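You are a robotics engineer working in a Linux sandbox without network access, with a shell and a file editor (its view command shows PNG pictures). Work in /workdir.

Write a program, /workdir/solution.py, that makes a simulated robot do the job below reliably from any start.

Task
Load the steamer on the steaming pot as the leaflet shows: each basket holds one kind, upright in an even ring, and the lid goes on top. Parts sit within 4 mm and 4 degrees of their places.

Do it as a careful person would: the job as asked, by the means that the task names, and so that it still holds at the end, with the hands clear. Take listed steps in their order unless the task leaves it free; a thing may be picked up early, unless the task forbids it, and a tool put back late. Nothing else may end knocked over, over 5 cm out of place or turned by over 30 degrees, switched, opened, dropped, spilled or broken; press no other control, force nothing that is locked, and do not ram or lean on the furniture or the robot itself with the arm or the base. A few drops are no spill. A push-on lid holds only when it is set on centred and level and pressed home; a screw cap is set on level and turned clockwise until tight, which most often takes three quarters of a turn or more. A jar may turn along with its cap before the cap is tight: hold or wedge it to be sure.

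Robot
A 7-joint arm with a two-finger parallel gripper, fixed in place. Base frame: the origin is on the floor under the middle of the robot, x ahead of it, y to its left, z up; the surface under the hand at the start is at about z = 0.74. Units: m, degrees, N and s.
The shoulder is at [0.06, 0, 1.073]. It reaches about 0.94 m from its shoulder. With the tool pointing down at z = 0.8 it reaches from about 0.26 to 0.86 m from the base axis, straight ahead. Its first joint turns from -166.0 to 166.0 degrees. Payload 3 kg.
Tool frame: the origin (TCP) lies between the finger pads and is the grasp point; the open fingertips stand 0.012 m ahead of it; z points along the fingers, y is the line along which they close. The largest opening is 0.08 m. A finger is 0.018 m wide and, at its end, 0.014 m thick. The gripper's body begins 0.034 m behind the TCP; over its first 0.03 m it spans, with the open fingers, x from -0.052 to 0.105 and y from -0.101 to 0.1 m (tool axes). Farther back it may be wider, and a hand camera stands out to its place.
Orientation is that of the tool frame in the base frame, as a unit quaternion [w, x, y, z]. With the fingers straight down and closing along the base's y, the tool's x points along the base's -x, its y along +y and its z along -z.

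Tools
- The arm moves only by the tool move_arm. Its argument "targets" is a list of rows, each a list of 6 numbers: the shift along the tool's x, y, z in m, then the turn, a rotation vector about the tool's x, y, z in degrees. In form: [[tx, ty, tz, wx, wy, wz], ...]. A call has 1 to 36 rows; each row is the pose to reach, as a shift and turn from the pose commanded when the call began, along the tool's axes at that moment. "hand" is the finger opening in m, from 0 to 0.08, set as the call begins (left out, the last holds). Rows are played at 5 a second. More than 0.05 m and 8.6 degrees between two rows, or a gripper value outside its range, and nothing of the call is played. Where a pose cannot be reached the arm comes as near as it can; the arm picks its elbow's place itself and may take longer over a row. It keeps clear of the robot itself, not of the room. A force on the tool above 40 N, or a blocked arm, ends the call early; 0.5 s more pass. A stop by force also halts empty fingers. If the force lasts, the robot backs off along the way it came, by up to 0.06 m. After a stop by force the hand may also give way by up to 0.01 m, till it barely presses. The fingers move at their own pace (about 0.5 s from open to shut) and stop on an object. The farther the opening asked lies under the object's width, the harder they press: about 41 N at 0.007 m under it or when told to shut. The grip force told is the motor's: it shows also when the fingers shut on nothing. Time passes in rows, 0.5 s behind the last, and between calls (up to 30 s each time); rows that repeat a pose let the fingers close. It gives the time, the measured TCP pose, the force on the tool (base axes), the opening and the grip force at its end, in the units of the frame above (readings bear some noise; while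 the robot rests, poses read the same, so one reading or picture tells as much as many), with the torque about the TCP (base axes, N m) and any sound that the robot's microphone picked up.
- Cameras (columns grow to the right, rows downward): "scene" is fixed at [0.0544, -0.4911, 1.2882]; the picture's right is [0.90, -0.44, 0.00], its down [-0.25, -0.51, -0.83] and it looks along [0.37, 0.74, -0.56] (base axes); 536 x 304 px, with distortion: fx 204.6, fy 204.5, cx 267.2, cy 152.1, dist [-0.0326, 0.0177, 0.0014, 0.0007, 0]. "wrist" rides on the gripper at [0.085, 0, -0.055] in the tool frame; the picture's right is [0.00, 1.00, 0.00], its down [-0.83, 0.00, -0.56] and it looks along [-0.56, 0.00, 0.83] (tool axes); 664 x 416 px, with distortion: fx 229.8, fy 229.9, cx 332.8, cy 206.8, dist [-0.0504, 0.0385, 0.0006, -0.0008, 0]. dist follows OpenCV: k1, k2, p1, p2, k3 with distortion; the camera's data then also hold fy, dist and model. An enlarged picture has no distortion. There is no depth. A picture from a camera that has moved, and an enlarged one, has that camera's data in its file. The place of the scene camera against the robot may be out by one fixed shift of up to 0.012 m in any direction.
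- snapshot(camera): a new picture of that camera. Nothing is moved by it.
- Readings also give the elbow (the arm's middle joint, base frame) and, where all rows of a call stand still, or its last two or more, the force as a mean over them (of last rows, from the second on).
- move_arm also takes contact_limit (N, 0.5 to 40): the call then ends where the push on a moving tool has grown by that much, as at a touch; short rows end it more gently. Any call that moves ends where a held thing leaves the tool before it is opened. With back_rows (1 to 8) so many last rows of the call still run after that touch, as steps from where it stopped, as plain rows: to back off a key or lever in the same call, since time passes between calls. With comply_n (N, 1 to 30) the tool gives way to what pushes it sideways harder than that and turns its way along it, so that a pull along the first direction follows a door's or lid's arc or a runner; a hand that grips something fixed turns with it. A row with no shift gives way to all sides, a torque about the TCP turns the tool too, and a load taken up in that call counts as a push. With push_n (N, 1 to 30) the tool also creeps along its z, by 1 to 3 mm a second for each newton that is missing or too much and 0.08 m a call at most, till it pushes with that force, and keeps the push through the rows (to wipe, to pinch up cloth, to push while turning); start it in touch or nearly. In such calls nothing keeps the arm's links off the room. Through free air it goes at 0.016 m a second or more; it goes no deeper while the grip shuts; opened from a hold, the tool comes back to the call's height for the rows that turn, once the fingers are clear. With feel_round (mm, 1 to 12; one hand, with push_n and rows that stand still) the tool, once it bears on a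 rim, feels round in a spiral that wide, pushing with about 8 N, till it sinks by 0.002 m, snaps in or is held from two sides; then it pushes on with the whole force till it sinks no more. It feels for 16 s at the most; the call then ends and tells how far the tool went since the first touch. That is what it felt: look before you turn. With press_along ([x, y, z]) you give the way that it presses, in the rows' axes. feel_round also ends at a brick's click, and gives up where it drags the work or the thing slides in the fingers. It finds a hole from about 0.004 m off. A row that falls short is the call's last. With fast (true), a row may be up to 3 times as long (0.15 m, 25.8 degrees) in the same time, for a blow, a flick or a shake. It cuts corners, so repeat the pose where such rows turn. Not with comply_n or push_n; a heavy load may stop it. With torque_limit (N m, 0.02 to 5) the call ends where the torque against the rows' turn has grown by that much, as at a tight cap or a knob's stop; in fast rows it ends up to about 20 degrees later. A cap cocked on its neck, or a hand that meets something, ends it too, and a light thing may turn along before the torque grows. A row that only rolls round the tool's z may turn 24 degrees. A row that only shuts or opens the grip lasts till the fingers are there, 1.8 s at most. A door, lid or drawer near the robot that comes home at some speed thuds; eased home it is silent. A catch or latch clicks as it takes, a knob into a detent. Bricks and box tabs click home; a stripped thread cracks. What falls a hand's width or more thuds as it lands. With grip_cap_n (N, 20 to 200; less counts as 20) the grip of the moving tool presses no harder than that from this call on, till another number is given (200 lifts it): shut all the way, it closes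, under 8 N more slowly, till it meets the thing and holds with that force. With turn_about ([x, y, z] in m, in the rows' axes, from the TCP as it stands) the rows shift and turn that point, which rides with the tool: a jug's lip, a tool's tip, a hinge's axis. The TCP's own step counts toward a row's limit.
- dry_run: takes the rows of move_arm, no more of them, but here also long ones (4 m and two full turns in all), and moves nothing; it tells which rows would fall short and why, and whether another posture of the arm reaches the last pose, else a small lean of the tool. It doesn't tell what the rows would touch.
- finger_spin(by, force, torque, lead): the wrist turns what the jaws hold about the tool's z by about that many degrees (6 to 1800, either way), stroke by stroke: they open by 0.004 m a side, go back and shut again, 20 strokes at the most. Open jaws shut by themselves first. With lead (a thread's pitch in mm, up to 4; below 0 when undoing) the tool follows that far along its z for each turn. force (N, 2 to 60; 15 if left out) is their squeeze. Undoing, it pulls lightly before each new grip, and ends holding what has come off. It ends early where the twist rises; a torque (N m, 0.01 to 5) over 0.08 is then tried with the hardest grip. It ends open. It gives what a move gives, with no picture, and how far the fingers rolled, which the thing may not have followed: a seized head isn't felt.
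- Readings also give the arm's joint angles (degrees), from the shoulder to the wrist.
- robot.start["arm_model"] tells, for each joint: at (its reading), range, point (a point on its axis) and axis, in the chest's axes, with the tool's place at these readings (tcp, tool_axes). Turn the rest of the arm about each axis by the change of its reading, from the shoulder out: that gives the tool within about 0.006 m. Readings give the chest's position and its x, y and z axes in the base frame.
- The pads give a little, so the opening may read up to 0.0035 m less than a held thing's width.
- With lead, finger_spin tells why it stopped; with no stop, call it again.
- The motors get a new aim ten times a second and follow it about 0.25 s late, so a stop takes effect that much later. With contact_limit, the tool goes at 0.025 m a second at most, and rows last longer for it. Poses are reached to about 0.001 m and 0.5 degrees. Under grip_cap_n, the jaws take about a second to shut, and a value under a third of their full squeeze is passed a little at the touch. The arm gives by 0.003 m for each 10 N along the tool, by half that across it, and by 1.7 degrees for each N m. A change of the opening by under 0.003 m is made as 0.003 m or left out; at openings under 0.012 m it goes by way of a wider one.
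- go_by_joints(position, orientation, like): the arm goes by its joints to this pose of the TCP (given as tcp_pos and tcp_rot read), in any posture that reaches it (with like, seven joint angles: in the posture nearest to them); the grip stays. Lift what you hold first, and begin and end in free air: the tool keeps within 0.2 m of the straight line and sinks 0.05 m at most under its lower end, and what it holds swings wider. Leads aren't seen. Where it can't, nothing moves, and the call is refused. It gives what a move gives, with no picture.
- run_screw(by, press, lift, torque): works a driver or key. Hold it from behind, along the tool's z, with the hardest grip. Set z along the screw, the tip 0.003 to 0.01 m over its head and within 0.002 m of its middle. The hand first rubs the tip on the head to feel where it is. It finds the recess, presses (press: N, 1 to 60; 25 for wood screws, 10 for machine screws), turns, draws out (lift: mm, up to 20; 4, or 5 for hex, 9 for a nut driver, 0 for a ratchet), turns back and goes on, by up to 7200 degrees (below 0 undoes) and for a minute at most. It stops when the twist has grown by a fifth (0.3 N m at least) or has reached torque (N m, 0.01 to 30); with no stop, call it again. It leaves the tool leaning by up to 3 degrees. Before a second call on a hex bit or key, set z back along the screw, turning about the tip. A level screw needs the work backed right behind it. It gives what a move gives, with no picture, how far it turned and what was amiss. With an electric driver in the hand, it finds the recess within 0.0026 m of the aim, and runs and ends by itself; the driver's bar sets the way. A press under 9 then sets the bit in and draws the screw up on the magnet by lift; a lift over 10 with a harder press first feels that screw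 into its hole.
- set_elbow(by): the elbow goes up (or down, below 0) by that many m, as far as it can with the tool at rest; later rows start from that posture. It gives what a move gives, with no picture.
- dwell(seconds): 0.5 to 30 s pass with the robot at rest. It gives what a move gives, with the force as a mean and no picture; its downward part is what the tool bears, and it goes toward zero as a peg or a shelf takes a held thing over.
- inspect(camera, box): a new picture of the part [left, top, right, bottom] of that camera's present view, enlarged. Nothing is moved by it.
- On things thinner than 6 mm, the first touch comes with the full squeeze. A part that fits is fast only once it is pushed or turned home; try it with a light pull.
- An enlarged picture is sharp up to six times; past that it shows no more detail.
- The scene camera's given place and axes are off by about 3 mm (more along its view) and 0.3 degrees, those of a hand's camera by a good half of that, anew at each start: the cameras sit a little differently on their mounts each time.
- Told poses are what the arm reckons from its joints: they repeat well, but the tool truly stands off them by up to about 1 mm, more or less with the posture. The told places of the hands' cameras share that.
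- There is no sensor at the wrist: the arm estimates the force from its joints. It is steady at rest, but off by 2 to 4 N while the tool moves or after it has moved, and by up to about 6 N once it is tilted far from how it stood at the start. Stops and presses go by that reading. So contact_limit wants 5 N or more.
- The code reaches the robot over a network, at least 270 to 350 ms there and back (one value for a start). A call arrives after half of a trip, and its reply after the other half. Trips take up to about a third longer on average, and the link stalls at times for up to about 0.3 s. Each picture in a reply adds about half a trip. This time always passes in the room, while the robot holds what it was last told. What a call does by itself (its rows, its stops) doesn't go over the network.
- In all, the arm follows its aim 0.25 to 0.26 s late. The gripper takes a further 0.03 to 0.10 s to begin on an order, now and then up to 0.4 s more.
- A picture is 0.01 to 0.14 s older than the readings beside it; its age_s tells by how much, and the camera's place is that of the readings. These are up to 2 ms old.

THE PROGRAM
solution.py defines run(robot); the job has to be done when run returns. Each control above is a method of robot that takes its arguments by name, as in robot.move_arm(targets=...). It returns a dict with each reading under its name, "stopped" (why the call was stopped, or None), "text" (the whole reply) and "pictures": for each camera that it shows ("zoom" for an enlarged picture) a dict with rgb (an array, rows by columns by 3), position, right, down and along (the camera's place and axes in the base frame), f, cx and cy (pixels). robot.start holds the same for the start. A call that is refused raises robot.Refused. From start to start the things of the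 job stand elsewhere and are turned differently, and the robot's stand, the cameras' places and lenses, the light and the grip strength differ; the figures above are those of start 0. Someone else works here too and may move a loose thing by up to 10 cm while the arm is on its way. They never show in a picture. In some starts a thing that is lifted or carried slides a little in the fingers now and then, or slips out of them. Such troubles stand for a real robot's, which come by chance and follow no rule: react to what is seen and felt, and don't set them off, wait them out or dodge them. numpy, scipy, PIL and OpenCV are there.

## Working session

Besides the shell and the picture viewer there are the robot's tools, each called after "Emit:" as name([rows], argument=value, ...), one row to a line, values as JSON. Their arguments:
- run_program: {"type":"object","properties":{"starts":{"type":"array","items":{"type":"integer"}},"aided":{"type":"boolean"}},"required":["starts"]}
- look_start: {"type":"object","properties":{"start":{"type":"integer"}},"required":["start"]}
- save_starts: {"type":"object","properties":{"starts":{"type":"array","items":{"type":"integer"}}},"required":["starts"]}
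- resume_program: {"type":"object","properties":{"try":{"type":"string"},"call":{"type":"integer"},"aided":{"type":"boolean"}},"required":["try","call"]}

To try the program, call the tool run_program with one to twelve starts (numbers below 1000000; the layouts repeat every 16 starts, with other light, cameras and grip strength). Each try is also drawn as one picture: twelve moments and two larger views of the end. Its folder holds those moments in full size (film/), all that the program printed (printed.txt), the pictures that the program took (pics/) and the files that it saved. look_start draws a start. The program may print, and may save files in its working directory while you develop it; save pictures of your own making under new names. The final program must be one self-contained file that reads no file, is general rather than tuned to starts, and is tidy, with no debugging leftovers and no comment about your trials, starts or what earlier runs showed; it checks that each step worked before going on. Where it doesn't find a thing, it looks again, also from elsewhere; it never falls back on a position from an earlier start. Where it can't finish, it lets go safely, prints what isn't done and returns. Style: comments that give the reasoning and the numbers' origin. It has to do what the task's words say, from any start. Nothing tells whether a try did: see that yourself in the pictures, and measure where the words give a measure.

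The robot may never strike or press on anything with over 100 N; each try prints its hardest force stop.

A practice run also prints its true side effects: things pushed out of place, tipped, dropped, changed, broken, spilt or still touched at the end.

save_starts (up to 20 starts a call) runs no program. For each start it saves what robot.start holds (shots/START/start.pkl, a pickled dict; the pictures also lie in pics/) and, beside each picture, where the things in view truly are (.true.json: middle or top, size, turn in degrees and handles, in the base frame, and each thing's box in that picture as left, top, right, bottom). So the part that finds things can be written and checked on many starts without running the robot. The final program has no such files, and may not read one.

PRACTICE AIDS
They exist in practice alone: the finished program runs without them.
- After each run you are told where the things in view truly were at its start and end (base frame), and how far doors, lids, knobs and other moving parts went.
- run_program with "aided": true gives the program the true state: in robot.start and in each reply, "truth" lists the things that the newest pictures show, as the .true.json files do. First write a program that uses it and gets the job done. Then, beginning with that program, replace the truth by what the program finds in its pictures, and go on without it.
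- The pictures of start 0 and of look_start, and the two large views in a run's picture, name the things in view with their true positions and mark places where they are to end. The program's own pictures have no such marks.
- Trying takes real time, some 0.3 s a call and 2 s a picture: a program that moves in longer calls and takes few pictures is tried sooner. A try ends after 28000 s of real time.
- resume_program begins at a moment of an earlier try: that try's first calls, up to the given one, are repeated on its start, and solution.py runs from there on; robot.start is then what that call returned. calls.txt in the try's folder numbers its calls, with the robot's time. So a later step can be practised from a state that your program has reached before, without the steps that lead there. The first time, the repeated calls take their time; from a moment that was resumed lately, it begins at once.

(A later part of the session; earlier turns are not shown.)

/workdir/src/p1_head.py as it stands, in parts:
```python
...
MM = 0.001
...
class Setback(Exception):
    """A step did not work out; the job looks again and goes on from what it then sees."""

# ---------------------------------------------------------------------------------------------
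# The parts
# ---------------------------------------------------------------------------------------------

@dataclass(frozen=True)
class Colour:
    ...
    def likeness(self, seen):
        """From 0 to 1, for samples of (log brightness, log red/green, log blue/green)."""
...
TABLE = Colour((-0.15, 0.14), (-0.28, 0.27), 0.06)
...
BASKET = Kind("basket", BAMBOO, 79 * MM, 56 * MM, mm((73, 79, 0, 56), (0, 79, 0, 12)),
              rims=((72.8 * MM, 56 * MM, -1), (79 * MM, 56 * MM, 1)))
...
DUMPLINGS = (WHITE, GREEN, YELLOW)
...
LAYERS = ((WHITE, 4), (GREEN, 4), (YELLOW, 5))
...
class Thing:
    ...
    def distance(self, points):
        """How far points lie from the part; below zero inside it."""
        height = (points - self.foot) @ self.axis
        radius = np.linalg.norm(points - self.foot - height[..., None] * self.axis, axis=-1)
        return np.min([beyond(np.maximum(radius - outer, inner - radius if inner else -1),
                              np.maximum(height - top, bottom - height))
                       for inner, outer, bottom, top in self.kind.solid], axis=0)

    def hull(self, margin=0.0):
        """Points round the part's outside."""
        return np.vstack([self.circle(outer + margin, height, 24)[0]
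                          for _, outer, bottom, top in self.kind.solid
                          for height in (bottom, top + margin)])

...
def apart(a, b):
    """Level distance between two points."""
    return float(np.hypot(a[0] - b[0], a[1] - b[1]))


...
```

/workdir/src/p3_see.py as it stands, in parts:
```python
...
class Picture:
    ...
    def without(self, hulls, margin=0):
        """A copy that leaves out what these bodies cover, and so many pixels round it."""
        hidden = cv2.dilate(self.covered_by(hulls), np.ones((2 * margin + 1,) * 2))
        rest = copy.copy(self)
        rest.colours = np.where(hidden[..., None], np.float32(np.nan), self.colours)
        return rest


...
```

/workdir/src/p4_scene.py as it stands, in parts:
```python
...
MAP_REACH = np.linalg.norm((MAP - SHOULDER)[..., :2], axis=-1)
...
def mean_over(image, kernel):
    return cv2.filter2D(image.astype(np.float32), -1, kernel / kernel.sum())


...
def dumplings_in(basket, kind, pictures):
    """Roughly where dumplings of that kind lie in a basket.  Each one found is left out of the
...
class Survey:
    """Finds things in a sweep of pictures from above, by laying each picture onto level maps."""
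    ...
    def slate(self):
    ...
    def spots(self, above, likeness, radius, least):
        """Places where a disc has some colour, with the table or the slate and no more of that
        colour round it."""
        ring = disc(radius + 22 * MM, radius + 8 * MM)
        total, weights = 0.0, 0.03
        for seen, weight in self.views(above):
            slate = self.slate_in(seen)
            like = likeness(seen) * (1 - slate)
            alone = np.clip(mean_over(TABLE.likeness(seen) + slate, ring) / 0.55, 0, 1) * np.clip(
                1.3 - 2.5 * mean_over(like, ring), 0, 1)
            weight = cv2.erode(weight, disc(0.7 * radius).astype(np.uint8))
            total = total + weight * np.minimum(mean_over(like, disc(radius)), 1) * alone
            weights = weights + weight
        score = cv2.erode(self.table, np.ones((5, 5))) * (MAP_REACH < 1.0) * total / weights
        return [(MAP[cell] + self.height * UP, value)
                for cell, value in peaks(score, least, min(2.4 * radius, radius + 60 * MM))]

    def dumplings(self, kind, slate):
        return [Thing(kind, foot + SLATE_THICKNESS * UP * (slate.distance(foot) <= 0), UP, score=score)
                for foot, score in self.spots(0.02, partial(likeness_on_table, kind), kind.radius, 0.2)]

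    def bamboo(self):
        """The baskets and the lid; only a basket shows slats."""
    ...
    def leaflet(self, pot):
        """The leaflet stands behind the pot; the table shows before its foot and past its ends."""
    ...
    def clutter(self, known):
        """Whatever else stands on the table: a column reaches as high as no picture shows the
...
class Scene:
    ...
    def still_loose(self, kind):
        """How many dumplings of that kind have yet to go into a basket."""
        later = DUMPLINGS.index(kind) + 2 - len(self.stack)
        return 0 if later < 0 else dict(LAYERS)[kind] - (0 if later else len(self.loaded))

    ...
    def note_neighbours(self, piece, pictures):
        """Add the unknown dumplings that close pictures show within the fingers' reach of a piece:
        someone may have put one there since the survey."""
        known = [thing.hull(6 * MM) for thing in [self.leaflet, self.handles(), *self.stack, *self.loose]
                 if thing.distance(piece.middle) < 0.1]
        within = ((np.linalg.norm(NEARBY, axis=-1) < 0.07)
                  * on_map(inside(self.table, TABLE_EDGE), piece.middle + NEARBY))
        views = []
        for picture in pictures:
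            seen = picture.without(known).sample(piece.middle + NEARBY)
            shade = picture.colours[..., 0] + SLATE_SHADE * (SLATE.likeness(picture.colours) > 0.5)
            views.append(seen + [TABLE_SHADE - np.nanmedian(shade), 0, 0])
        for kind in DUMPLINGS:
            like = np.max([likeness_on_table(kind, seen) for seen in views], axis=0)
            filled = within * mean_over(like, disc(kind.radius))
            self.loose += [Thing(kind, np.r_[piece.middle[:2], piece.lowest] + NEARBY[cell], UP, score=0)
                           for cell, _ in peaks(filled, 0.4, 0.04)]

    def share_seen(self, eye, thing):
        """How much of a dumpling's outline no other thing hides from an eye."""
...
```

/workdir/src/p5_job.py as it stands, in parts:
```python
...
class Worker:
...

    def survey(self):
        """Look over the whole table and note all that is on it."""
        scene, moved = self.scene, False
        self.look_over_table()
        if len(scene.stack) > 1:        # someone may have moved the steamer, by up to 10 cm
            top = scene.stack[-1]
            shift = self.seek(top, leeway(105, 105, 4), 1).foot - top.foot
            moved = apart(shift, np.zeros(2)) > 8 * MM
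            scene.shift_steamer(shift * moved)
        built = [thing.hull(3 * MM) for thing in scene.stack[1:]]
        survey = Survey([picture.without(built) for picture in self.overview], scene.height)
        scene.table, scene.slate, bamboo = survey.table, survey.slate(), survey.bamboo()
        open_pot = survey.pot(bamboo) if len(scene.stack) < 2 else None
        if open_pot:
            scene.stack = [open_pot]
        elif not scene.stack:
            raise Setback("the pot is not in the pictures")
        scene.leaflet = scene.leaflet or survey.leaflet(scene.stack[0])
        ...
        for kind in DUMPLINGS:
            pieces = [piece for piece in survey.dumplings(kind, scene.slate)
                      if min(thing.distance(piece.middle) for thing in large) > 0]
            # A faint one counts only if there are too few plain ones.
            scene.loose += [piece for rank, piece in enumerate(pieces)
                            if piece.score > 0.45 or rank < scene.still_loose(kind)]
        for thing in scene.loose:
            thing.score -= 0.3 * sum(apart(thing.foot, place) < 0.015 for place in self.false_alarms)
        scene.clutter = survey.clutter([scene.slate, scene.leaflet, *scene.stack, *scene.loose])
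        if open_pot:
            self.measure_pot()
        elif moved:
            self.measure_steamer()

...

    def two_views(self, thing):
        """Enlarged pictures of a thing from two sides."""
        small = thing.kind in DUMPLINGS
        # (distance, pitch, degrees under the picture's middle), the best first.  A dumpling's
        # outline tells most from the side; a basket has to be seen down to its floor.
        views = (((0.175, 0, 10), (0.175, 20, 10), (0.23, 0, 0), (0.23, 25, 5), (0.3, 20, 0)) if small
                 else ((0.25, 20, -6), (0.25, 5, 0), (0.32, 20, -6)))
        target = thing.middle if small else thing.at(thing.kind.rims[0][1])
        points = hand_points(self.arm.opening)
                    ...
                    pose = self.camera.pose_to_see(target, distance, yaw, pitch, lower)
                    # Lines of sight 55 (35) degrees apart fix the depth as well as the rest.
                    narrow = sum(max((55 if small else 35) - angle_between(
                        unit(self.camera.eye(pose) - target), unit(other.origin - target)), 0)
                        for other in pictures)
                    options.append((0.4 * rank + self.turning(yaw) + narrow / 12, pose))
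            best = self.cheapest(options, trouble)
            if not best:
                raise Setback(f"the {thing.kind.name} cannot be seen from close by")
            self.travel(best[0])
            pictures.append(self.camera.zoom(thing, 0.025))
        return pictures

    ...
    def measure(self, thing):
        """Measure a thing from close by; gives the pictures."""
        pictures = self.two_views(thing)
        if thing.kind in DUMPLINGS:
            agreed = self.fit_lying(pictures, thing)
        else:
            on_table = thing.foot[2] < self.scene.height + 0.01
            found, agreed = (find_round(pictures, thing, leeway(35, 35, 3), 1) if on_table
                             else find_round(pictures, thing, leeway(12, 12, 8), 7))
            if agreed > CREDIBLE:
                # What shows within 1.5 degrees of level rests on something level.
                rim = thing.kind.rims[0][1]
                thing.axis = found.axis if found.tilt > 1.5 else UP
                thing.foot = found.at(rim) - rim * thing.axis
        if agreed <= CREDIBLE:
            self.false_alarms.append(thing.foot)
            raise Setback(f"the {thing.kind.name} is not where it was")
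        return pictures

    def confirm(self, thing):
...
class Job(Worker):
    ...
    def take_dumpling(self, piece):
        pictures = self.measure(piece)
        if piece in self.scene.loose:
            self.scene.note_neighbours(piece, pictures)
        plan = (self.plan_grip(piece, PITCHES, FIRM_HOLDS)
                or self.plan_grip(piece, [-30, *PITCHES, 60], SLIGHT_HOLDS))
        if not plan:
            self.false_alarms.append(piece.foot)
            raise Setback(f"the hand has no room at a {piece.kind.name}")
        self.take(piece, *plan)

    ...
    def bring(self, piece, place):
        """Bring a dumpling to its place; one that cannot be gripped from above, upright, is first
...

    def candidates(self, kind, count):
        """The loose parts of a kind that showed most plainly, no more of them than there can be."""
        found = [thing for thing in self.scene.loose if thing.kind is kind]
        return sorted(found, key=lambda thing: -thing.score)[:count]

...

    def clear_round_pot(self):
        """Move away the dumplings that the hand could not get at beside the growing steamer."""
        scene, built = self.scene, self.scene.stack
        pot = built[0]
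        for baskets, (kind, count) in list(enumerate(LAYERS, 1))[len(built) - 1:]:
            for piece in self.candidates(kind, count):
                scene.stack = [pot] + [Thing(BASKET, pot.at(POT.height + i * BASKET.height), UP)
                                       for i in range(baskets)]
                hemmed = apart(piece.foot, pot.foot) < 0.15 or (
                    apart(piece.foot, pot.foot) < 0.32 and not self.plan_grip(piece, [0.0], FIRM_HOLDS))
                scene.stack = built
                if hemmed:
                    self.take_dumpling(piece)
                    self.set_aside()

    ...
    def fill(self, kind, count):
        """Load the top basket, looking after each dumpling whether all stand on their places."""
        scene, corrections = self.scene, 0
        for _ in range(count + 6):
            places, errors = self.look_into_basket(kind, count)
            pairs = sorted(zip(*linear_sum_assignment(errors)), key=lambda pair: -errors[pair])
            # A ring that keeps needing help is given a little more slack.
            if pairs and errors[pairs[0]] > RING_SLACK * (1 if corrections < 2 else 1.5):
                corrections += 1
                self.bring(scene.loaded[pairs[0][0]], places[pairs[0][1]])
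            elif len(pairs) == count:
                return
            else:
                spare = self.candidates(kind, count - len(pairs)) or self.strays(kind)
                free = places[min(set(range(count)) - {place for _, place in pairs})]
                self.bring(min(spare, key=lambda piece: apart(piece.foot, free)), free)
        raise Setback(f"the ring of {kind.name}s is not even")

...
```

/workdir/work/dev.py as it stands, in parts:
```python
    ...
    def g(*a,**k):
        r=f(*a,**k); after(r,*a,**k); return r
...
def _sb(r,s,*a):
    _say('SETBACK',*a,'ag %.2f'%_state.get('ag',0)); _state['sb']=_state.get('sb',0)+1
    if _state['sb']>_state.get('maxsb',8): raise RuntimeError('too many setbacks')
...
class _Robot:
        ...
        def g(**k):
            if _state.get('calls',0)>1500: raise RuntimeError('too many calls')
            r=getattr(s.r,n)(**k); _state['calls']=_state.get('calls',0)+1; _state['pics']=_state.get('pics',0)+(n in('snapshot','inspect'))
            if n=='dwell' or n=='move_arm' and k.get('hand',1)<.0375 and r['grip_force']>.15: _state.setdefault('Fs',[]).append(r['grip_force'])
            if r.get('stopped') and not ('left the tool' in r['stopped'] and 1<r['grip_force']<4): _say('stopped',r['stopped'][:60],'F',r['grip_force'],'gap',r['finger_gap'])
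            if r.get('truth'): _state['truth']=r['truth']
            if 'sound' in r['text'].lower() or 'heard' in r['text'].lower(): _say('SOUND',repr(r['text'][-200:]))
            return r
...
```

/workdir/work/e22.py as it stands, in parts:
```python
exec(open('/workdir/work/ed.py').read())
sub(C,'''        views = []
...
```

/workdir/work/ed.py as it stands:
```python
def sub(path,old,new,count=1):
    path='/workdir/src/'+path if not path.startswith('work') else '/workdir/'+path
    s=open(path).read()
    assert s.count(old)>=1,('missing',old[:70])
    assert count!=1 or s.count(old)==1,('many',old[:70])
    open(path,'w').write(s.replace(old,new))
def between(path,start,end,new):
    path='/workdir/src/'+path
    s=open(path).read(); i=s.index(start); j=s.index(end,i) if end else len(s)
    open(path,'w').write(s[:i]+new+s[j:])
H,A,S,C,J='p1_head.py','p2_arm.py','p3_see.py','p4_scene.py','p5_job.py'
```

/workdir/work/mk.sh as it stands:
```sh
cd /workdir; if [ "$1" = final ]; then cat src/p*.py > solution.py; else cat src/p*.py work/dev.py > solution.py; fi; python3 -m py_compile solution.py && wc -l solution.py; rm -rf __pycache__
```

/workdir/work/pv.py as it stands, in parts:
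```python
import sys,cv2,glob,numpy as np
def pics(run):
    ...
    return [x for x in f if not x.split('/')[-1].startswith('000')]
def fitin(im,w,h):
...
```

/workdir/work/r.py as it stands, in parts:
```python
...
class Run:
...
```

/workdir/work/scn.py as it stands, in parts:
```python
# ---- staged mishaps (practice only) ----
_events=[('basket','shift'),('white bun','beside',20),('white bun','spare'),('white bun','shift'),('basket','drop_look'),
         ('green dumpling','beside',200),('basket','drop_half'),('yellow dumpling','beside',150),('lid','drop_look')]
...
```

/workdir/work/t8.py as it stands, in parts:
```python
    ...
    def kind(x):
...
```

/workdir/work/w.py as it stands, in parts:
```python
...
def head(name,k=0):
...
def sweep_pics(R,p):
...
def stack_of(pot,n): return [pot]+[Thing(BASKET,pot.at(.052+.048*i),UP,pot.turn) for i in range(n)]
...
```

```bash
cd /workdir && for s in 7 8; do echo "== $s"; grep -A1 -E "SURVEY" runs/021_start$s/dev.txt | grep -v SURVEY | grep -oE "w\([^ ]*|^--" | tr '\n' ' ' | sed 's/--/\n/g' | head -12; echo; python3 work/odd.py 021_start$s | head -30 | cut -c1-170; grep -E "STAGED|SURVEY" runs/021_start$s/dev.txt | cut -c1-170 | head -16; done
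```

```text
== 7
w(684,64)0.89 w(836,160)0.89 w(812,340)0.86 w(380,248)0.84 
 w(684,64)0.91 w(836,160)0.89 w(740,132)0.89 w(380,248)0.84 w(996,-56)0.66 
 w(684,64)0.92 w(740,132)0.89 w(836,160)0.89 w(380,248)0.82 
 w(684,64)0.90 w(740,132)0.87 w(836,160)0.87 w(592,360)0.51 
 w(684,64)0.90 w(836,160)0.88 w(744,132)0.86 w(984,-92)0.35 
 w(684,64)0.90 w(836,160)0.89 w(436,576)0.79 w(992,-60)0.26 
 w(992,-112)0.37 
 w(980,-100)0.34 
 w(488,676)0.25 
 w(984,-92)0.50 
 w(984,-100)0.35 
 w(532,792)0.25 

 247.2 c133 p40 SETBACK the yellow dumpling slipped out of the fingers ag 1.00
 418.4 c225 p72 SETBACK the pot is not where it was ag 0.00
 428.3 c229 p72 STOP stopped in row 4: the force on the tool changed by as much as was asked; the commanded pose now lies on the row's line, as far along as the tool got 
 649.7 c355 p113 SOUND "elbow: [0.231, 0.1451, 1.3109]\njoints allow a the tool's z of: [110.0, -280.0]\nchest position: [-0.0, 0.0, 1.073]\nchest axes: [[1.0, 0.0, 0.0],
 652.3 c356 p113 SETBACK staged drop of white bun ag 0.99
 731.9 c397 p130 measure white [604.7 340.3 755.1] tilt 66.1 ag 0.69 | err [0.9 1.2 0.6] tt 55
 731.9 c397 p130 NEIGHBOUR white [594.6 283.9 738.7] tilt 0.0
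 814.1 c433 p136 SETBACK staged drop of white bun ag 1.00
 918.4 c489 p157 SETBACK the basket is not where it was ag 0.26
1110.9 c588 p192 measure white [832.7 165.7 749. ] tilt 34.7 ag 1.00 | err [-0.2 1. 0.2] tt 37
1184.4 c628 p202 SETBACK the white bun cannot be seen from close by ag 0.96
1257.3 c664 p217 SETBACK the white bun cannot be seen from close by ag 0.86
1334.4 c704 p234 SETBACK the white bun cannot be seen from close by ag 0.74
1423.0 c746 p251 fit_lying ag 0.28 white [488. 676. 740.3] tilt 0.0
1423.0 c746 p251 SETBACK the white bun is not where it was ag 0.28
1494.8 c782 p266 SETBACK the white bun cannot be seen from close by ag 0.88
1565.3 c816 p281 SETBACK the white bun cannot be seen from close by ag 0.86
1638.5 c852 p296 SETBACK the white bun cannot be seen from close by ag 0.83
1723.2 c894 p314 SETBACK the white bun cannot be seen from close by ag 0.68
1796.1 c929 p329 SETBACK the white bun cannot be seen from close by ag 0.85
1869.2 c965 p344 SETBACK the white bun cannot be seen from close by ag 0.85
1940.1 c1000 p359 SETBACK the white bun cannot be seen from close by ag 0.79
  86.5 c47 p19 SURVEY h 739.8 mount [-0.4 -1.1  1.6  1.1  2.   1.1] pot [514.7 393.9 739.8] tilt 0.0 turn -54.0  | err [-0.3  0.9 -0.2] true tilt 0 yaw -54.0 
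 329.8 c177 p59 SURVEY h 740.0 mount [-0.2 -1.2  1.4  0.8  1.6  1.3] pot [514.8 393.7 740. ] tilt 0.0 turn -54.0  | err [-0.2  0.7  0. ] true tilt 0 yaw -54.0 
 415.8 c223 p71 STAGED ('basket', 'shift')
 512.2 c275 p91 SURVEY h 740.3 mount [-0.3 -1.   1.2  1.6  1.8  1.8] pot [514.7 393.8 740.3] tilt 0.0 turn -53.9  | err [-0.3  0.8  0.3] true tilt 0 yaw -54.0 
 646.3 c353 p113 STAGED ('white bun', 'beside', 20)
 649.7 c354 p113 STAGED DROP white  [601.3 335.8 870.9] tilt 0.5 turn -12.3
 700.8 c386 p126 SURVEY h 740.3 mount [-0.3 -1.   1.2  1.6  1.8  1.8] pot [514.7 393.8 740.3] tilt 0.0 turn -53.9  | err [-0.3  0.8  0.3] true tilt 0 yaw -54.0 
 809.3 c430 p136 STAGED ('white bun', 'spare')
 811.6 c431 p136 STAGED DROP white  [279.2 443.7 845.2] tilt 0.7 turn 228.4
 863.5 c465 p150 SURVEY h 740.3 mount [-0.3 -1.   1.2  1.6  1.8  1.8] pot [514.7 393.8 740.3] tilt 0.0 turn -53.9  | err [-0.3  0.8  0.3] true tilt 0 yaw -54.0 
 910.6 c486 p156 STAGED ('white bun', 'shift')
1001.8 c530 p172 SURVEY h 740.3 mount [-0.3 -1.   1.2  1.6  1.8  1.8] pot [514.7 393.8 740.3] tilt 0.0 turn -53.9  | err [-0.3  0.8  0.3] true tilt 0 yaw -54.0 
1233.4 c658 p215 SURVEY h 740.3 mount [-0.3 -1.   1.2  1.6  1.8  1.8] pot [514.7 393.8 740.3] tilt 0.0 turn -53.9  | err [-0.3  0.8  0.3] true tilt 0 yaw -54.0 
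1303.6 c694 p230 SURVEY h 740.3 mount [-0.3 -1.   1.2  1.6  1.8  1.8] pot [514.7 393.8 740.3] tilt 0.0 turn -53.9  | err [-0.3  0.8  0.3] true tilt 0 yaw -54.0 
1386.4 c734 p247 SURVEY h 740.3 mount [-0.3 -1.   1.2  1.6  1.8  1.8] pot [514.7 393.8 740.3] tilt 0.0 turn -53.9  | err [-0.3  0.8  0.3] true tilt 0 yaw -54.0 
1470.9 c776 p264 SURVEY h 740.3 mount [-0.3 -1.   1.2  1.6  1.8  1.8] pot [514.7 393.8 740.3] tilt 0.0 turn -53.9  | err [-0.3  0.8  0.3] true tilt 0 yaw -54.0 
== 8
w(188,-388)0.84 w(204,-684)0.83 w(312,-636)0.82 w(316,-476)0.79 
 w(200,-684)0.86 w(192,-388)0.84 w(312,-636)0.83 w(316,-476)0.82 w(-32,-924)0.54 
 w(200,-684)0.86 w(188,-388)0.83 w(312,-636)0.80 w(424,-528)0.32 
 w(200,-684)0.85 w(192,-388)0.84 w(312,-636)0.84 w(-28,-908)0.29 
 w(200,-684)0.85 w(192,-388)0.80 w(396,-592)0.78 w(16,-928)0.34 
 w(448,-712)0.23 
 w(-28,-912)0.39 
 w(-4,-920)0.35 
 w(448,-712)-0.07 
 w(-36,-920)0.57 w(12,-924)0.47 
 w(-92,-976)0.34 
 w(40,-996)0.36 

 137.6 c75 p27 SETBACK the pot is not where it was ag 0.00
 299.5 c164 p59 SOUND "w: [0.208, -0.1689, 1.31]\njoints allow a the tool's z of: [120.0, -270.0]\nchest position: [-0.0001, -0.0, 1.0729]\nchest axes: [[1.0, 0.0, 0.0], 
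 302.1 c165 p59 SETBACK staged drop of white bun ag 1.00
 425.0 c220 p78 took [424.9 -526.6 764. -110. 45. 0. ] open 56 gap 36.4 F 0.7 Fs [0.1, 5.3, 6.0, 1.1, 20.8, 16.3, 1.6] mid [-5.4 0. 8.6]
 463.1 c242 p82 SETBACK staged drop of white bun ag 1.00
 561.4 c293 p101 SETBACK the basket is not where it was ag 0.16
 571.4 c299 p102 STOP stopped in row 4: the force on the tool changed by as much as was asked; the commanded pose now lies on the row's line, as far along as the tool got
 777.8 c410 p142 SETBACK the white bun cannot be seen from close by ag 0.86
 849.6 c447 p158 fit_lying ag 0.11 white [448. -712. 739.4] tilt 0.0
 849.6 c447 p158 SETBACK the white bun is not where it was ag 0.11
 913.7 c479 p172 SETBACK the white bun cannot be seen from close by ag 0.89
 985.9 c515 p187 SETBACK the white bun cannot be seen from close by ag 0.85
1060.5 c552 p203 fit_lying ag 0.22 white [448. -712. 739.4] tilt 0.0
1060.5 c552 p203 SETBACK the white bun is not where it was ag 0.22
1125.5 c584 p217 SETBACK the white bun cannot be seen from close by ag 0.90
1197.0 c620 p232 SETBACK the white bun cannot be seen from close by ag 0.83
1262.0 c652 p246 SETBACK the white bun cannot be seen from close by ag 0.97
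1326.1 c684 p260 SETBACK the white bun cannot be seen from close by ag 0.90
1396.4 c719 p275 SETBACK the white bun cannot be seen from close by ag 0.85
1467.8 c755 p291 fit_lying ag 0.32 white [448. -712. 739.4] tilt 0.0
1467.8 c755 p291 SETBACK the white bun is not where it was ag 0.32
1541.9 c791 p306 SETBACK the white bun cannot be seen from close by ag 0.88
  76.2 c41 p18 SURVEY h 739.5 mount [-2.5  1.3  1.7 -2.3  0.5 -1.3] pot [ 463.4 -426.4  739.5] tilt 0.0 turn -132.6  | err [ 0.4  0.6 -0.5] true tilt 0 yaw -133.0 
 134.1 c73 p26 STAGED ('basket', 'shift')
 221.0 c121 p45 SURVEY h 739.4 mount [-2.5  1.   1.8 -2.9  0.5 -1.8] pot [ 463.3 -426.5  739.4] tilt 0.0 turn -132.6  | err [ 0.3  0.5 -0.6] true tilt 0 yaw -133.0 
 295.2 c162 p59 STAGED ('white bun', 'beside', 20)
 299.5 c163 p59 STAGED DROP white  [ 424.  -523.5  871.5] tilt 0.4 turn -99.0
 348.9 c195 p72 SURVEY h 739.4 mount [-2.5  1.   1.8 -2.9  0.5 -1.8] pot [ 463.3 -426.5  739.4] tilt 0.0 turn -132.6  | err [ 0.3  0.5 -0.6] true tilt 0 yaw -133.0 
 454.1 c238 p82 STAGED ('white bun', 'spare')
 460.6 c240 p82 STAGED DROP white  [ 700.  -332.   843.9] tilt 0.3 turn 13.3
 507.2 c270 p94 SURVEY h 739.4 mount [-2.5  1.   1.8 -2.9  0.5 -1.8] pot [ 463.3 -426.5  739.4] tilt 0.0 turn -132.6  | err [ 0.3  0.5 -0.6] true tilt 0 yaw -133.0 
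 550.4 c289 p100 STAGED ('white bun', 'shift')
 638.3 c332 p116 SURVEY h 739.4 mount [-2.5  1.   1.8 -2.9  0.5 -1.8] pot [ 463.1 -426.5  739.4] tilt 0.0 turn -132.7  | err [ 0.1  0.5 -0.6] true tilt 0 yaw -133.0 
 821.5 c438 p154 SURVEY h 739.4 mount [-2.5  1.   1.8 -2.9  0.5 -1.8] pot [ 463.1 -426.5  739.4] tilt 0.0 turn -132.7  | err [ 0.1  0.5 -0.6] true tilt 0 yaw -133.0 
 895.0 c475 p170 SURVEY h 739.4 mount [-2.5  1.   1.8 -2.9  0.5 -1.8] pot [ 463.1 -426.5  739.4] tilt 0.0 turn -132.7  | err [ 0.1  0.5 -0.6] true tilt 0 yaw -133.0 
 962.5 c509 p185 SURVEY h 739.4 mount [-2.5  1.   1.8 -2.9  0.5 -1.8] pot [ 463.1 -426.5  739.4] tilt 0.0 turn -132.7  | err [ 0.1  0.5 -0.6] true tilt 0 yaw -133.0 
1030.4 c543 p199 SURVEY h 739.4 mount [-2.5  1.   1.8 -2.9  0.5 -1.8] pot [ 463.1 -426.5  739.4] tilt 0.0 turn -132.7  | err [ 0.1  0.5 -0.6] true tilt 0 yaw -133.0 
1106.1 c580 p215 SURVEY h 739.4 mount [-2.5  1.   1.8 -2.9  0.5 -1.8] pot [ 463.1 -426.5  739.4] tilt 0.0 turn -132.7  | err [ 0.1  0.5 -0.6] true tilt 0 yaw -133.0 
```

```bash
cd /workdir && python3 work/odd.py 021_start7 215 250; python3 work/odd.py 021_start7 725 812; awk '$1>=128 && $1<=135' runs/021_start7/calls.txt;  python3 work/pv.py 021_start7:38,39,40,129,130,131
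```

```text
 224.9 c118 p35 let go [572.1 28.1 758.6 33.1 0. 0. ] yellow [572. 27.1 741.6] tilt 0.6 | err [0. -0.8 2.1] tt 0
 232.0 c122 p37 measure yellow [717.1 212.8 749.9] tilt 0.0 ag 1.00 | err [0.1 0.8 0.4] tt 0
 242.6 c130 p39 stopped stopped in row 5: the held thing left the tool; the commande F 0.1 gap 0.0276
 247.2 c133 p40 SETBACK the yellow dumpling slipped out of the fingers ag 1.00
 731.9 c397 p130 measure white [604.7 340.3 755.1] tilt 66.1 ag 0.69 | err [0.9 1.2 0.6] tt 55
 731.9 c397 p130 NEIGHBOUR white [594.6 283.9 738.7] tilt 0.0
 758.4 c406 p132 stopped stopped in row 1: the held thing left the tool; the commande F 0.2 gap 0.0368
 767.9 c411 p132 took [605.5 342.7 771.1 -52.3 45. 0. ] open 56 gap 36.3 F 2.1 Fs [0.0, 0.2, 1.1, 2.1, 2.0] mid [1. 0. 15.8]
 789.1 c418 p132 let go [420.6 595.2 772.4 147.7 55. 0. ] white [423.7 596.2 756.7] tilt 56.2 | err [16.4 -13.9 9.6] tt 0
 795.7 c422 p134 measure white [417.1 601.7 740. ] tilt 0.2 ag 1.00 | err [0.2 0.6 -0. ] tt 0
 809.3 c430 p136 took [417.2 601.7 756. 57.2 0. 0. ] open 56 gap 37.5 F 3.0 Fs [2.8, 3.0] mid [0.2 0. 1. ]
 809.3 c430 p136 STAGED ('white bun', 'spare')
 811.6 c431 p136 STAGED DROP white [279.2 443.7 845.2] tilt 0.7
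128 241.3 s move_arm
129 242.6 s dwell
130 244.4 s move_arm
131 245.4 s move_arm
132 245.8 s inspect
133 247.2 s move_arm
134 248.4 s move_arm
135 251.6 s move_arm
[(415, 664, 3), (415, 664, 3), (415, 664, 3), (415, 664, 3), (415, 664, 3), (415, 664, 3)]
```

View /workdir/work/a.png

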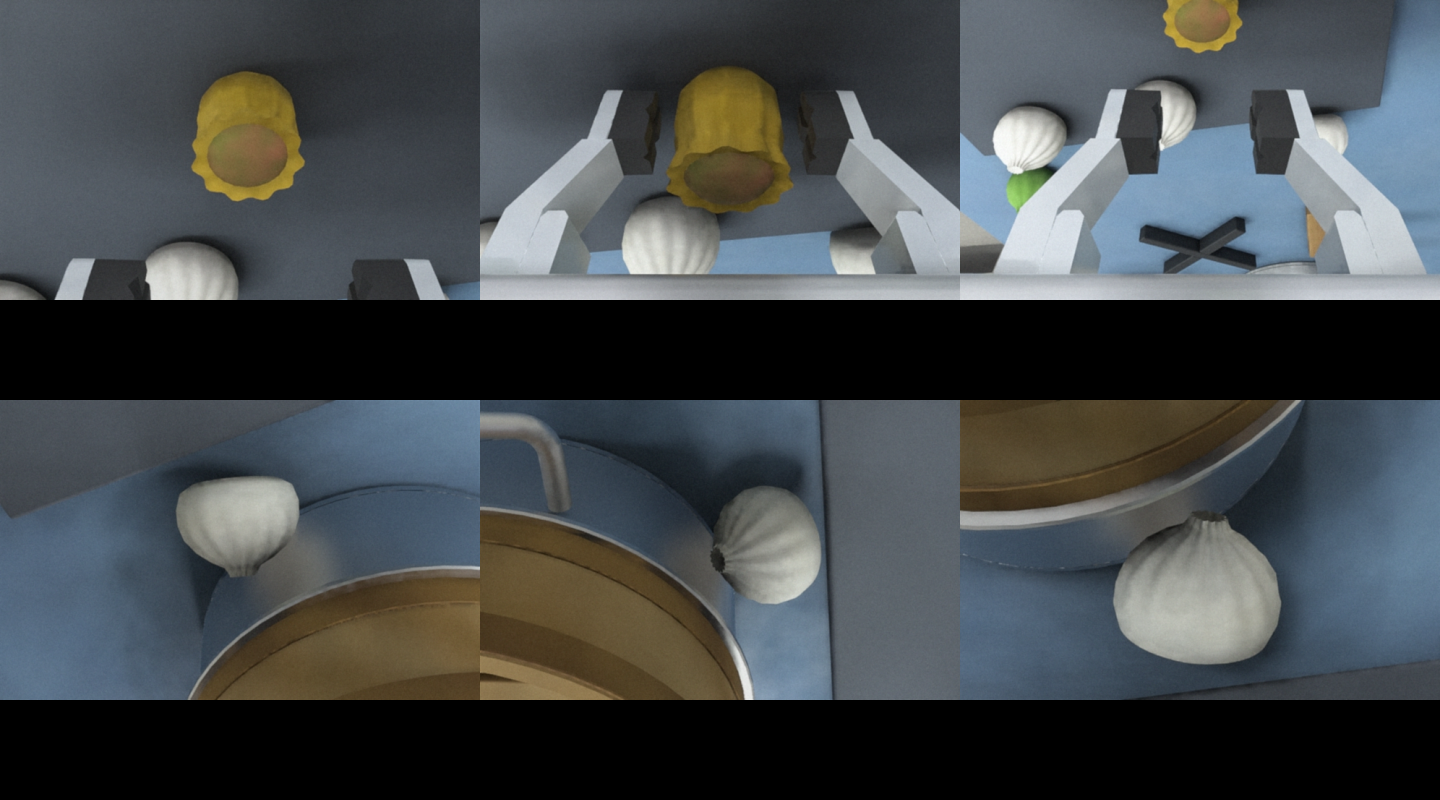

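```bash
cd /workdir && python3 - <<'EOF'
exec(open('/workdir/work/ed.py').read())
sub(C,'''            alone = np.clip(mean_over(TABLE.likeness(seen) + slate, ring) / 0.55, 0, 1) * np.clip(
                1.3 - 2.5 * mean_over(like, ring), 0, 1)
''','''            ground = (mean_over(TABLE.likeness(seen) + slate, ring)
                      / np.maximum(mean_over(weight > 0, ring), 0.5))
            alone = np.clip(ground / 0.55, 0, 1) * np.clip(1.3 - 2.5 * mean_over(like, ring), 0, 1)
''')
sub(C,"(MAP_REACH < 1.0) * total","(MAP_REACH < 0.88 + radius) * total")
sub(J,"built = [thing.hull(3 * MM) for thing in scene.stack[1:]]","built = [thing.hull(3 * MM) for thing in scene.stack if len(scene.stack) > 1]")
EOF
cat > work/t26.py <<'EOF'
exec(open('/workdir/work/w.py').read())
import sys
for arg in sys.argv[1:]:
    name,ks=arg.split(':')
    for k in map(int,ks.split(',')):
        mount,p,pot,nb=head(name,k); R=Run(name,mount); P=sweep_pics(R,p); st=stack_of(pot,nb)
        sv=Survey([q.without([t.hull(.003) for t in st if nb]) for q in P],pot.foot[2]); sl=sv.slate(); bam=sv.bamboo()
        large=[sv.leaflet(pot),*st,*bam]
        D=[x for kd in DUMPLINGS for x in sv.dumplings(kd,sl) if min(t.distance(x.middle) for t in large)>0]
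        good=[x for x in D if x.score>.62]
        print(name,k,nb,'bamboo',' '.join('%.2f'%t.score for t in bam),'| plain',''.join(x.kind.name[0] for x in good),'min %.2f'%min([x.score for x in good]+[9]),'|',' '.join('%s(%.0f,%.0f)%.2f/%.0f'%(x.kind.name[0],*x.foot[:2]*1e3,x.score,1e3*min([apart(x.foot,g.foot) for g in good]+[9])) for x in D if x.score<=.62),flush=True)
EOF
(python3 work/t26.py 021_start7:0,1,3,4,6,8 019_start1:0,1,2,3 019_start6:0,1,2,3 017_start4:0 > /tmp/o1 2>&1 &  python3 work/t26.py 021_start8:0,1,2,3,5,8 019_start9:0,1 020_start2:0,1 020_start3:0,1 018_start0:0 018_start5:0 > /tmp/o2 2>&1; wait); cat /tmp/o1 /tmp/o2
```

```text
021_start7 0 0 bamboo 0.89 0.85 0.72 0.67 | plain wwwwggggyyyy min 0.69 | w(720,444)0.23/117 w(772,400)0.23/70 w(680,480)0.21/137 w(408,116)0.20/135 y(440,220)0.47/66
021_start7 1 0 bamboo 0.89 0.80 0.79 0.67 | plain wwwwggggyy min 0.69 | w(772,404)0.33/142 w(720,444)0.25/162 w(448,340)0.25/114 w(548,756)0.23/495 w(576,584)0.22/323 w(680,484)0.21/201 y(484,132)0.52/100 y(440,220)0.51/66 y(572,28)0.50/97
021_start7 3 1 bamboo 0.89 0.85 0.63 | plain wwwggggyy min 0.69 | w(600,340)0.39/111 w(488,676)0.25/423 w(532,624)0.25/377 w(720,444)0.23/162 w(776,400)0.23/141 w(576,580)0.20/319 y(484,132)0.52/100 y(572,32)0.46/93 y(440,220)0.45/138
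021_start7 4 1 bamboo 0.89 0.74 0.64 | plain wwwggggyy min 0.68 | w(724,444)0.27/162 w(492,672)0.27/421 w(768,400)0.25/137 w(540,760)0.24/501 w(420,368)0.23/128 w(576,584)0.22/323 w(532,628)0.21/381 y(440,220)0.51/138 y(572,28)0.50/97 y(484,132)0.49/100
021_start7 6 1 bamboo 0.88 0.77 0.63 | plain ggggyy min 0.68 | w(776,404)0.25/144 w(488,676)0.25/423 w(536,764)0.24/506 w(720,444)0.23/162 w(580,580)0.23/318 w(528,632)0.22/386 w(416,376)0.21/130 y(484,132)0.55/100 y(440,220)0.48/138 y(572,28)0.47/97
021_start7 8 1 bamboo 0.89 0.79 0.70 | plain ggggyy min 0.69 | w(488,676)0.25/423 w(720,444)0.24/162 w(772,400)0.23/139 w(680,484)0.21/201 w(588,580)0.20/315 w(532,624)0.20/377 y(572,32)0.51/93 y(484,132)0.51/100 y(440,220)0.45/138
019_start1 0 0 bamboo 0.89 0.88 0.82 0.76 | plain wwwwggggyy min 0.69 | w(736,-40)0.25/155 w(752,296)0.23/412 w(420,-720)0.23/397 w(736,28)0.23/222 w(456,-772)0.21/448 y(696,-276)0.58/85 y(480,-436)0.51/136 y(352,-452)0.47/133
019_start1 1 2 bamboo 0.88 0.71 | plain gggyy min 0.78 | w(756,288)0.29/555 w(736,-100)0.25/244 w(432,-788)0.23/466 w(740,32)0.21/349 w(740,164)0.21/453 w(744,228)0.21/502 y(696,-276)0.56/132 y(480,-436)0.52/139 y(348,-452)0.50/134
019_start1 2 3 bamboo 0.89 | plain yy min 0.76 | w(740,160)0.23/371 w(744,232)0.22/437 w(752,296)0.22/498 w(408,-700)0.22/399 y(696,-276)0.57/132 y(348,-452)0.53/258 y(480,-436)0.51/139
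019_start1 3 3 bamboo 0.88 | plain yy min 0.77 | w(752,296)0.24/537 w(424,-720)0.23/409 w(736,-100)0.23/208 w(740,160)0.22/408 w(440,-784)0.22/464 w(744,232)0.21/475 y(696,-276)0.60/136 y(480,-436)0.55/136 y(348,-452)0.45/254
019_start6 0 0 bamboo 0.89 0.84 0.82 0.72 | plain wwwwggggyyy min 0.68 | w(956,-72)0.33/334 w(960,-24)0.26/315 w(708,488)0.24/74 w(648,532)0.24/147 w(424,768)0.23/413 w(464,716)0.22/352 w(608,584)0.22/212 w(508,672)0.20/302 w(408,112)0.20/65 w(396,364)0.20/73 y(360,216)0.59/84 y(772,100)0.55/100
019_start6 1 0 bamboo 0.89 0.80 0.73 0.69 | plain wwwwggggyyy min 0.69 | w(956,-72)0.43/334 w(960,-24)0.29/315 w(704,492)0.24/159 w(612,572)0.23/244 w(652,532)0.22/197 w(420,764)0.22/445 y(360,220)0.59/84 y(768,100)0.53/96
019_start6 2 3 bamboo 0.90 | plain y min 0.71 | w(956,-80)0.30/359 w(372,384)0.28/389 w(420,764)0.28/657 w(704,492)0.27/324 w(960,-28)0.23/329 w(468,712)0.22/590 w(612,576)0.20/417 w(508,672)0.20/538
019_start6 3 3 bamboo 0.90 | plain  min 9.00 | w(952,-72)0.33/9000 w(704,492)0.27/9000 w(960,-24)0.26/9000 w(464,716)0.23/9000 w(420,768)0.23/9000 w(508,672)0.22/9000 w(384,368)0.21/9000 w(660,532)0.20/9000
017_start4 0 0 bamboo 0.90 0.86 0.86 0.73 | plain wwwggggyyyy min 0.76 | w(260,224)0.61/103 w(248,340)0.28/65 w(480,520)0.22/214 w(380,612)0.20/341 y(672,428)0.57/158
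021_start8 0 0 bamboo 0.88 0.80 0.73 0.69 | plain wwwwggggyy min 0.68 | w(448,-712)0.24/79 w(640,-528)0.24/328 w(492,-660)0.21/146 y(140,-720)0.57/70 y(384,-244)0.48/110 y(32,-628)0.44/89
021_start8 1 0 bamboo 0.87 0.80 0.76 0.66 | plain wwwwggggyy min 0.65 | w(448,-708)0.30/82 w(492,-660)0.26/146 w(396,-368)0.22/100 w(536,-624)0.21/202 w(644,-524)0.21/331 w(692,-488)0.21/376 w(-136,-868)0.20/362 y(144,-720)0.57/67 y(36,-628)0.56/86 y(384,-240)0.52/110
021_start8 2 1 bamboo 0.87 0.77 0.68 | plain wwwggggyy min 0.68 | w(436,-520)0.40/170 w(444,-712)0.23/77 w(744,-448)0.21/458 w(492,-664)0.21/143 y(136,-720)0.56/73 y(32,-628)0.48/89 y(384,-240)0.47/113
021_start8 3 1 bamboo 0.88 0.72 0.68 | plain wwwggggyy min 0.65 | w(448,-712)0.25/79 w(692,-488)0.23/407 w(640,-528)0.21/343 w(492,-664)0.21/143 w(-136,-876)0.20/371 y(140,-720)0.52/70 y(384,-244)0.51/110 y(32,-628)0.45/90
021_start8 5 1 bamboo 0.87 0.71 0.66 | plain ggggyy min 0.68 | w(448,-712)0.23/79 w(492,-660)0.22/146 w(744,-448)0.21/458 y(136,-720)0.57/109 y(384,-244)0.45/110 y(32,-628)0.42/89
021_start8 8 1 bamboo 0.89 0.69 0.69 | plain ggggyy min 0.68 | w(448,-712)0.23/79 w(492,-660)0.21/146 w(532,-624)0.20/199 w(640,-532)0.20/340 w(748,-448)0.20/462 y(140,-720)0.59/114 y(384,-244)0.48/110 y(32,-628)0.41/90
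019_start9 0 0 bamboo 0.89 0.85 0.84 0.82 | plain wwwwggggyyyy min 0.72 | w(320,372)0.24/116 w(668,428)0.23/122 w(724,388)0.23/70 w(468,596)0.22/166 w(516,556)0.21/116 w(624,464)0.21/103 w(904,-192)0.20/414 w(424,640)0.20/224 y(644,68)0.50/72
019_start9 1 2 bamboo 0.89 0.80 | plain gggyyyy min 0.72 | w(728,388)0.31/142 w(424,644)0.26/373 w(668,428)0.22/172 w(624,464)0.21/214 y(644,68)0.46/72
020_start2 0 0 bamboo 0.90 0.88 0.83 0.78 | plain wwwwggggyyy min 0.68 | w(636,440)0.25/82 w(280,388)0.24/92 w(408,672)0.22/289 w(860,-140)0.20/379 y(380,180)0.57/72 y(464,100)0.56/68
020_start2 1 1 bamboo 0.89 0.80 0.72 | plain ggggyyy min 0.71 | w(408,672)0.23/371 w(636,436)0.22/81 w(588,480)0.22/122 w(368,724)0.21/406 w(444,628)0.20/314 y(380,180)0.61/158 y(464,100)0.54/68
020_start3 0 0 bamboo 0.87 0.85 0.76 0.75 | plain wwwwggggyy min 0.73 | w(588,600)0.28/196 w(364,420)0.27/159 w(680,512)0.26/98 w(408,112)0.23/162 w(448,748)0.23/374 w(628,556)0.23/155 w(404,804)0.22/444 w(936,-160)0.21/339 w(484,552)0.20/186 y(696,436)0.60/67 y(472,124)0.49/152 y(632,32)0.44/80
020_start3 1 3 bamboo 0.88 | plain y min 0.99 | w(956,-76)0.26/308 w(676,512)0.26/480 w(588,608)0.23/582 w(488,704)0.23/696 w(408,800)0.23/811 w(448,744)0.22/745 w(912,-40)0.22/254 w(628,556)0.22/526
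018_start0 0 0 bamboo 0.88 0.81 0.81 0.64 | plain wwwwggggyyy min 0.70 | w(780,-100)0.26/81 w(324,-260)0.23/116 w(800,228)0.23/331 w(784,24)0.22/140 w(460,-700)0.22/303 w(776,-28)0.22/97 w(808,296)0.22/399 y(768,-268)0.58/74 y(724,60)0.47/150
018_start5 0 0 bamboo 0.91 0.88 0.86 0.77 | plain wwwwggggyyyy min 0.65 | w(612,428)0.26/110 w(280,324)0.25/84 w(416,600)0.23/236 w(864,-252)0.23/476 w(372,648)0.22/295 w(328,696)0.21/356 y(756,168)0.53/100
```

```bash
cd /workdir && python3 - <<'EOF'
exec(open('/workdir/work/ed.py').read())
sub(H,'''

# ---------------------------------------------------------------------------------------------
# The parts
''','''

class Unavailable(Setback):
    """A part is not where it was, or the empty hand cannot get at it; another one may do."""


# ---------------------------------------------------------------------------------------------
# The parts
''')
between(J,'''        for kind in DUMPLINGS:
            pieces = [piece for piece in survey''','''        scene.clutter = survey.clutter(''','''        for kind in DUMPLINGS:
            pieces = [piece for piece in survey.dumplings(kind, scene.slate)
                      if min(thing.distance(piece.middle) for thing in large) > 0.4 * kind.radius]
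            # Paper and glints score up to 0.45: such a spot counts only if dumplings are lacking.
            scene.loose += [piece for rank, piece in enumerate(self.likeliest(pieces))
                            if piece.score > 0.45 or rank < scene.still_loose(kind)]
''')
sub(J,'''    def survey(self):''','''    def likeliest(self, things):
        """Things by how plainly they showed; those that a close look did not bear out come last."""
        return sorted(things, key=lambda thing: -thing.score + 0.3 * sum(
            apart(thing.foot, place) < 0.015 for place in self.false_alarms))

    def survey(self):''')
between(J,'''    def candidates(self, kind, count):''','''    def clear_round_pot(self):''','''    def candidates(self, kind, count=None):
        """The likeliest loose parts of a kind, no more of them than there can be."""
        return self.likeliest(thing for thing in self.scene.loose if thing.kind is kind)[:count]

    def supply(self, kind):
        """The dumplings of a kind on the table, then any that fell into a basket that stands there."""
        yield from self.candidates(kind)
        for basket in self.candidates(BASKET, len(LAYERS) + 1 - len(self.scene.stack)):
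            fallen = dumplings_in(basket, kind, self.measure(basket))
            self.scene.loose += fallen
            yield from fallen

    def fetch(self, kind, place):
        """Bring the first dumpling of a kind that the hand can get at to a place."""
        for piece in self.supply(kind):
            with contextlib.suppress(Unavailable):
                return self.bring(piece, place)
        raise Setback(f"no {kind.name} is to be had")

''')
between(J,'''                spare = self.candidates(kind, count - len(pairs)) or''','''        raise Setback(f"the ring of''','''                self.fetch(kind, places[min(set(range(count)) - {place for _, place in pairs})])
''')
sub(J,'''                raise Setback(f"the {thing.kind.name} cannot be seen from close by")
''','''                raise self.unavailable(thing, "cannot be seen from close by")
''')
sub(J,'''            self.false_alarms.append(thing.foot)
            raise Setback(f"the {thing.kind.name} is not where it was")
        return pictures
''','''            raise self.unavailable(thing, "is not where it was")
        return pictures
''')
sub(J,'''            self.false_alarms.append(piece.foot)
            raise Setback(f"the hand has no room at a {piece.kind.name}")
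''','''            raise self.unavailable(piece, "leaves the hand no room")
''')
sub(J,'''    def two_views(self, thing):''','''    def unavailable(self, thing, why):
        self.false_alarms.append(thing.foot)
        return Unavailable(f"the {thing.kind.name} {why}")

    def two_views(self, thing):''')
sub('work/dev.py',"_state['sb']=_state.get('sb',0)+1","_state['sb']=_state.get('sb',0)+(type(s) is Setback)")
EOF
sed -i 's/for t in large)>0\]/for t in large)>.4*kd.radius]/' work/t26.py; sh work/mk.sh; python3 work/t26.py 021_start7:3 021_start8:2 019_start6:0 020_start3:0 019_start1:0
```

```text
2065 solution.py
021_start7 3 1 bamboo 0.89 0.85 0.63 | plain wwwggggyy min 0.69 | w(600,340)0.39/111 w(532,624)0.25/377 w(720,444)0.23/162 w(576,580)0.20/319 y(484,132)0.52/100 y(572,32)0.46/93 y(440,220)0.45/138
021_start8 2 1 bamboo 0.87 0.77 0.68 | plain wwwggggyy min 0.68 | w(436,-520)0.40/170 w(492,-664)0.21/143 y(136,-720)0.56/73 y(32,-628)0.48/89 y(384,-240)0.47/113
019_start6 0 0 bamboo 0.89 0.84 0.82 0.72 | plain wwwwggggyyy min 0.68 | w(956,-72)0.33/334 w(960,-24)0.26/315 w(648,532)0.24/147 w(464,716)0.22/352 w(508,672)0.20/302 w(408,112)0.20/65 w(396,364)0.20/73 y(360,216)0.59/84 y(772,100)0.55/100
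020_start3 0 0 bamboo 0.87 0.85 0.76 0.75 | plain wwwwggggyy min 0.73 | w(588,600)0.28/196 w(364,420)0.27/159 w(408,112)0.23/162 w(448,748)0.23/374 w(628,556)0.23/155 w(936,-160)0.21/339 w(484,552)0.20/186 y(696,436)0.60/67 y(472,124)0.49/152 y(632,32)0.44/80
019_start1 0 0 bamboo 0.89 0.88 0.82 0.76 | plain wwwwggggyy min 0.69 | w(420,-720)0.23/397 w(456,-772)0.21/448 y(696,-276)0.58/85 y(480,-436)0.51/136 y(352,-452)0.47/133
```

```bash
cd /workdir && python3 - <<'EOF'
exec(open('/workdir/work/ed.py').read())
sub('work/scn.py',"('basket','shift'),('white bun','beside',20),('white bun','spare'),('white bun','shift'),","('white bun','spare'),")
EOF
sh work/mk.sh && cat work/scn.py >> solution.py
```

```text
2065 solution.py
```

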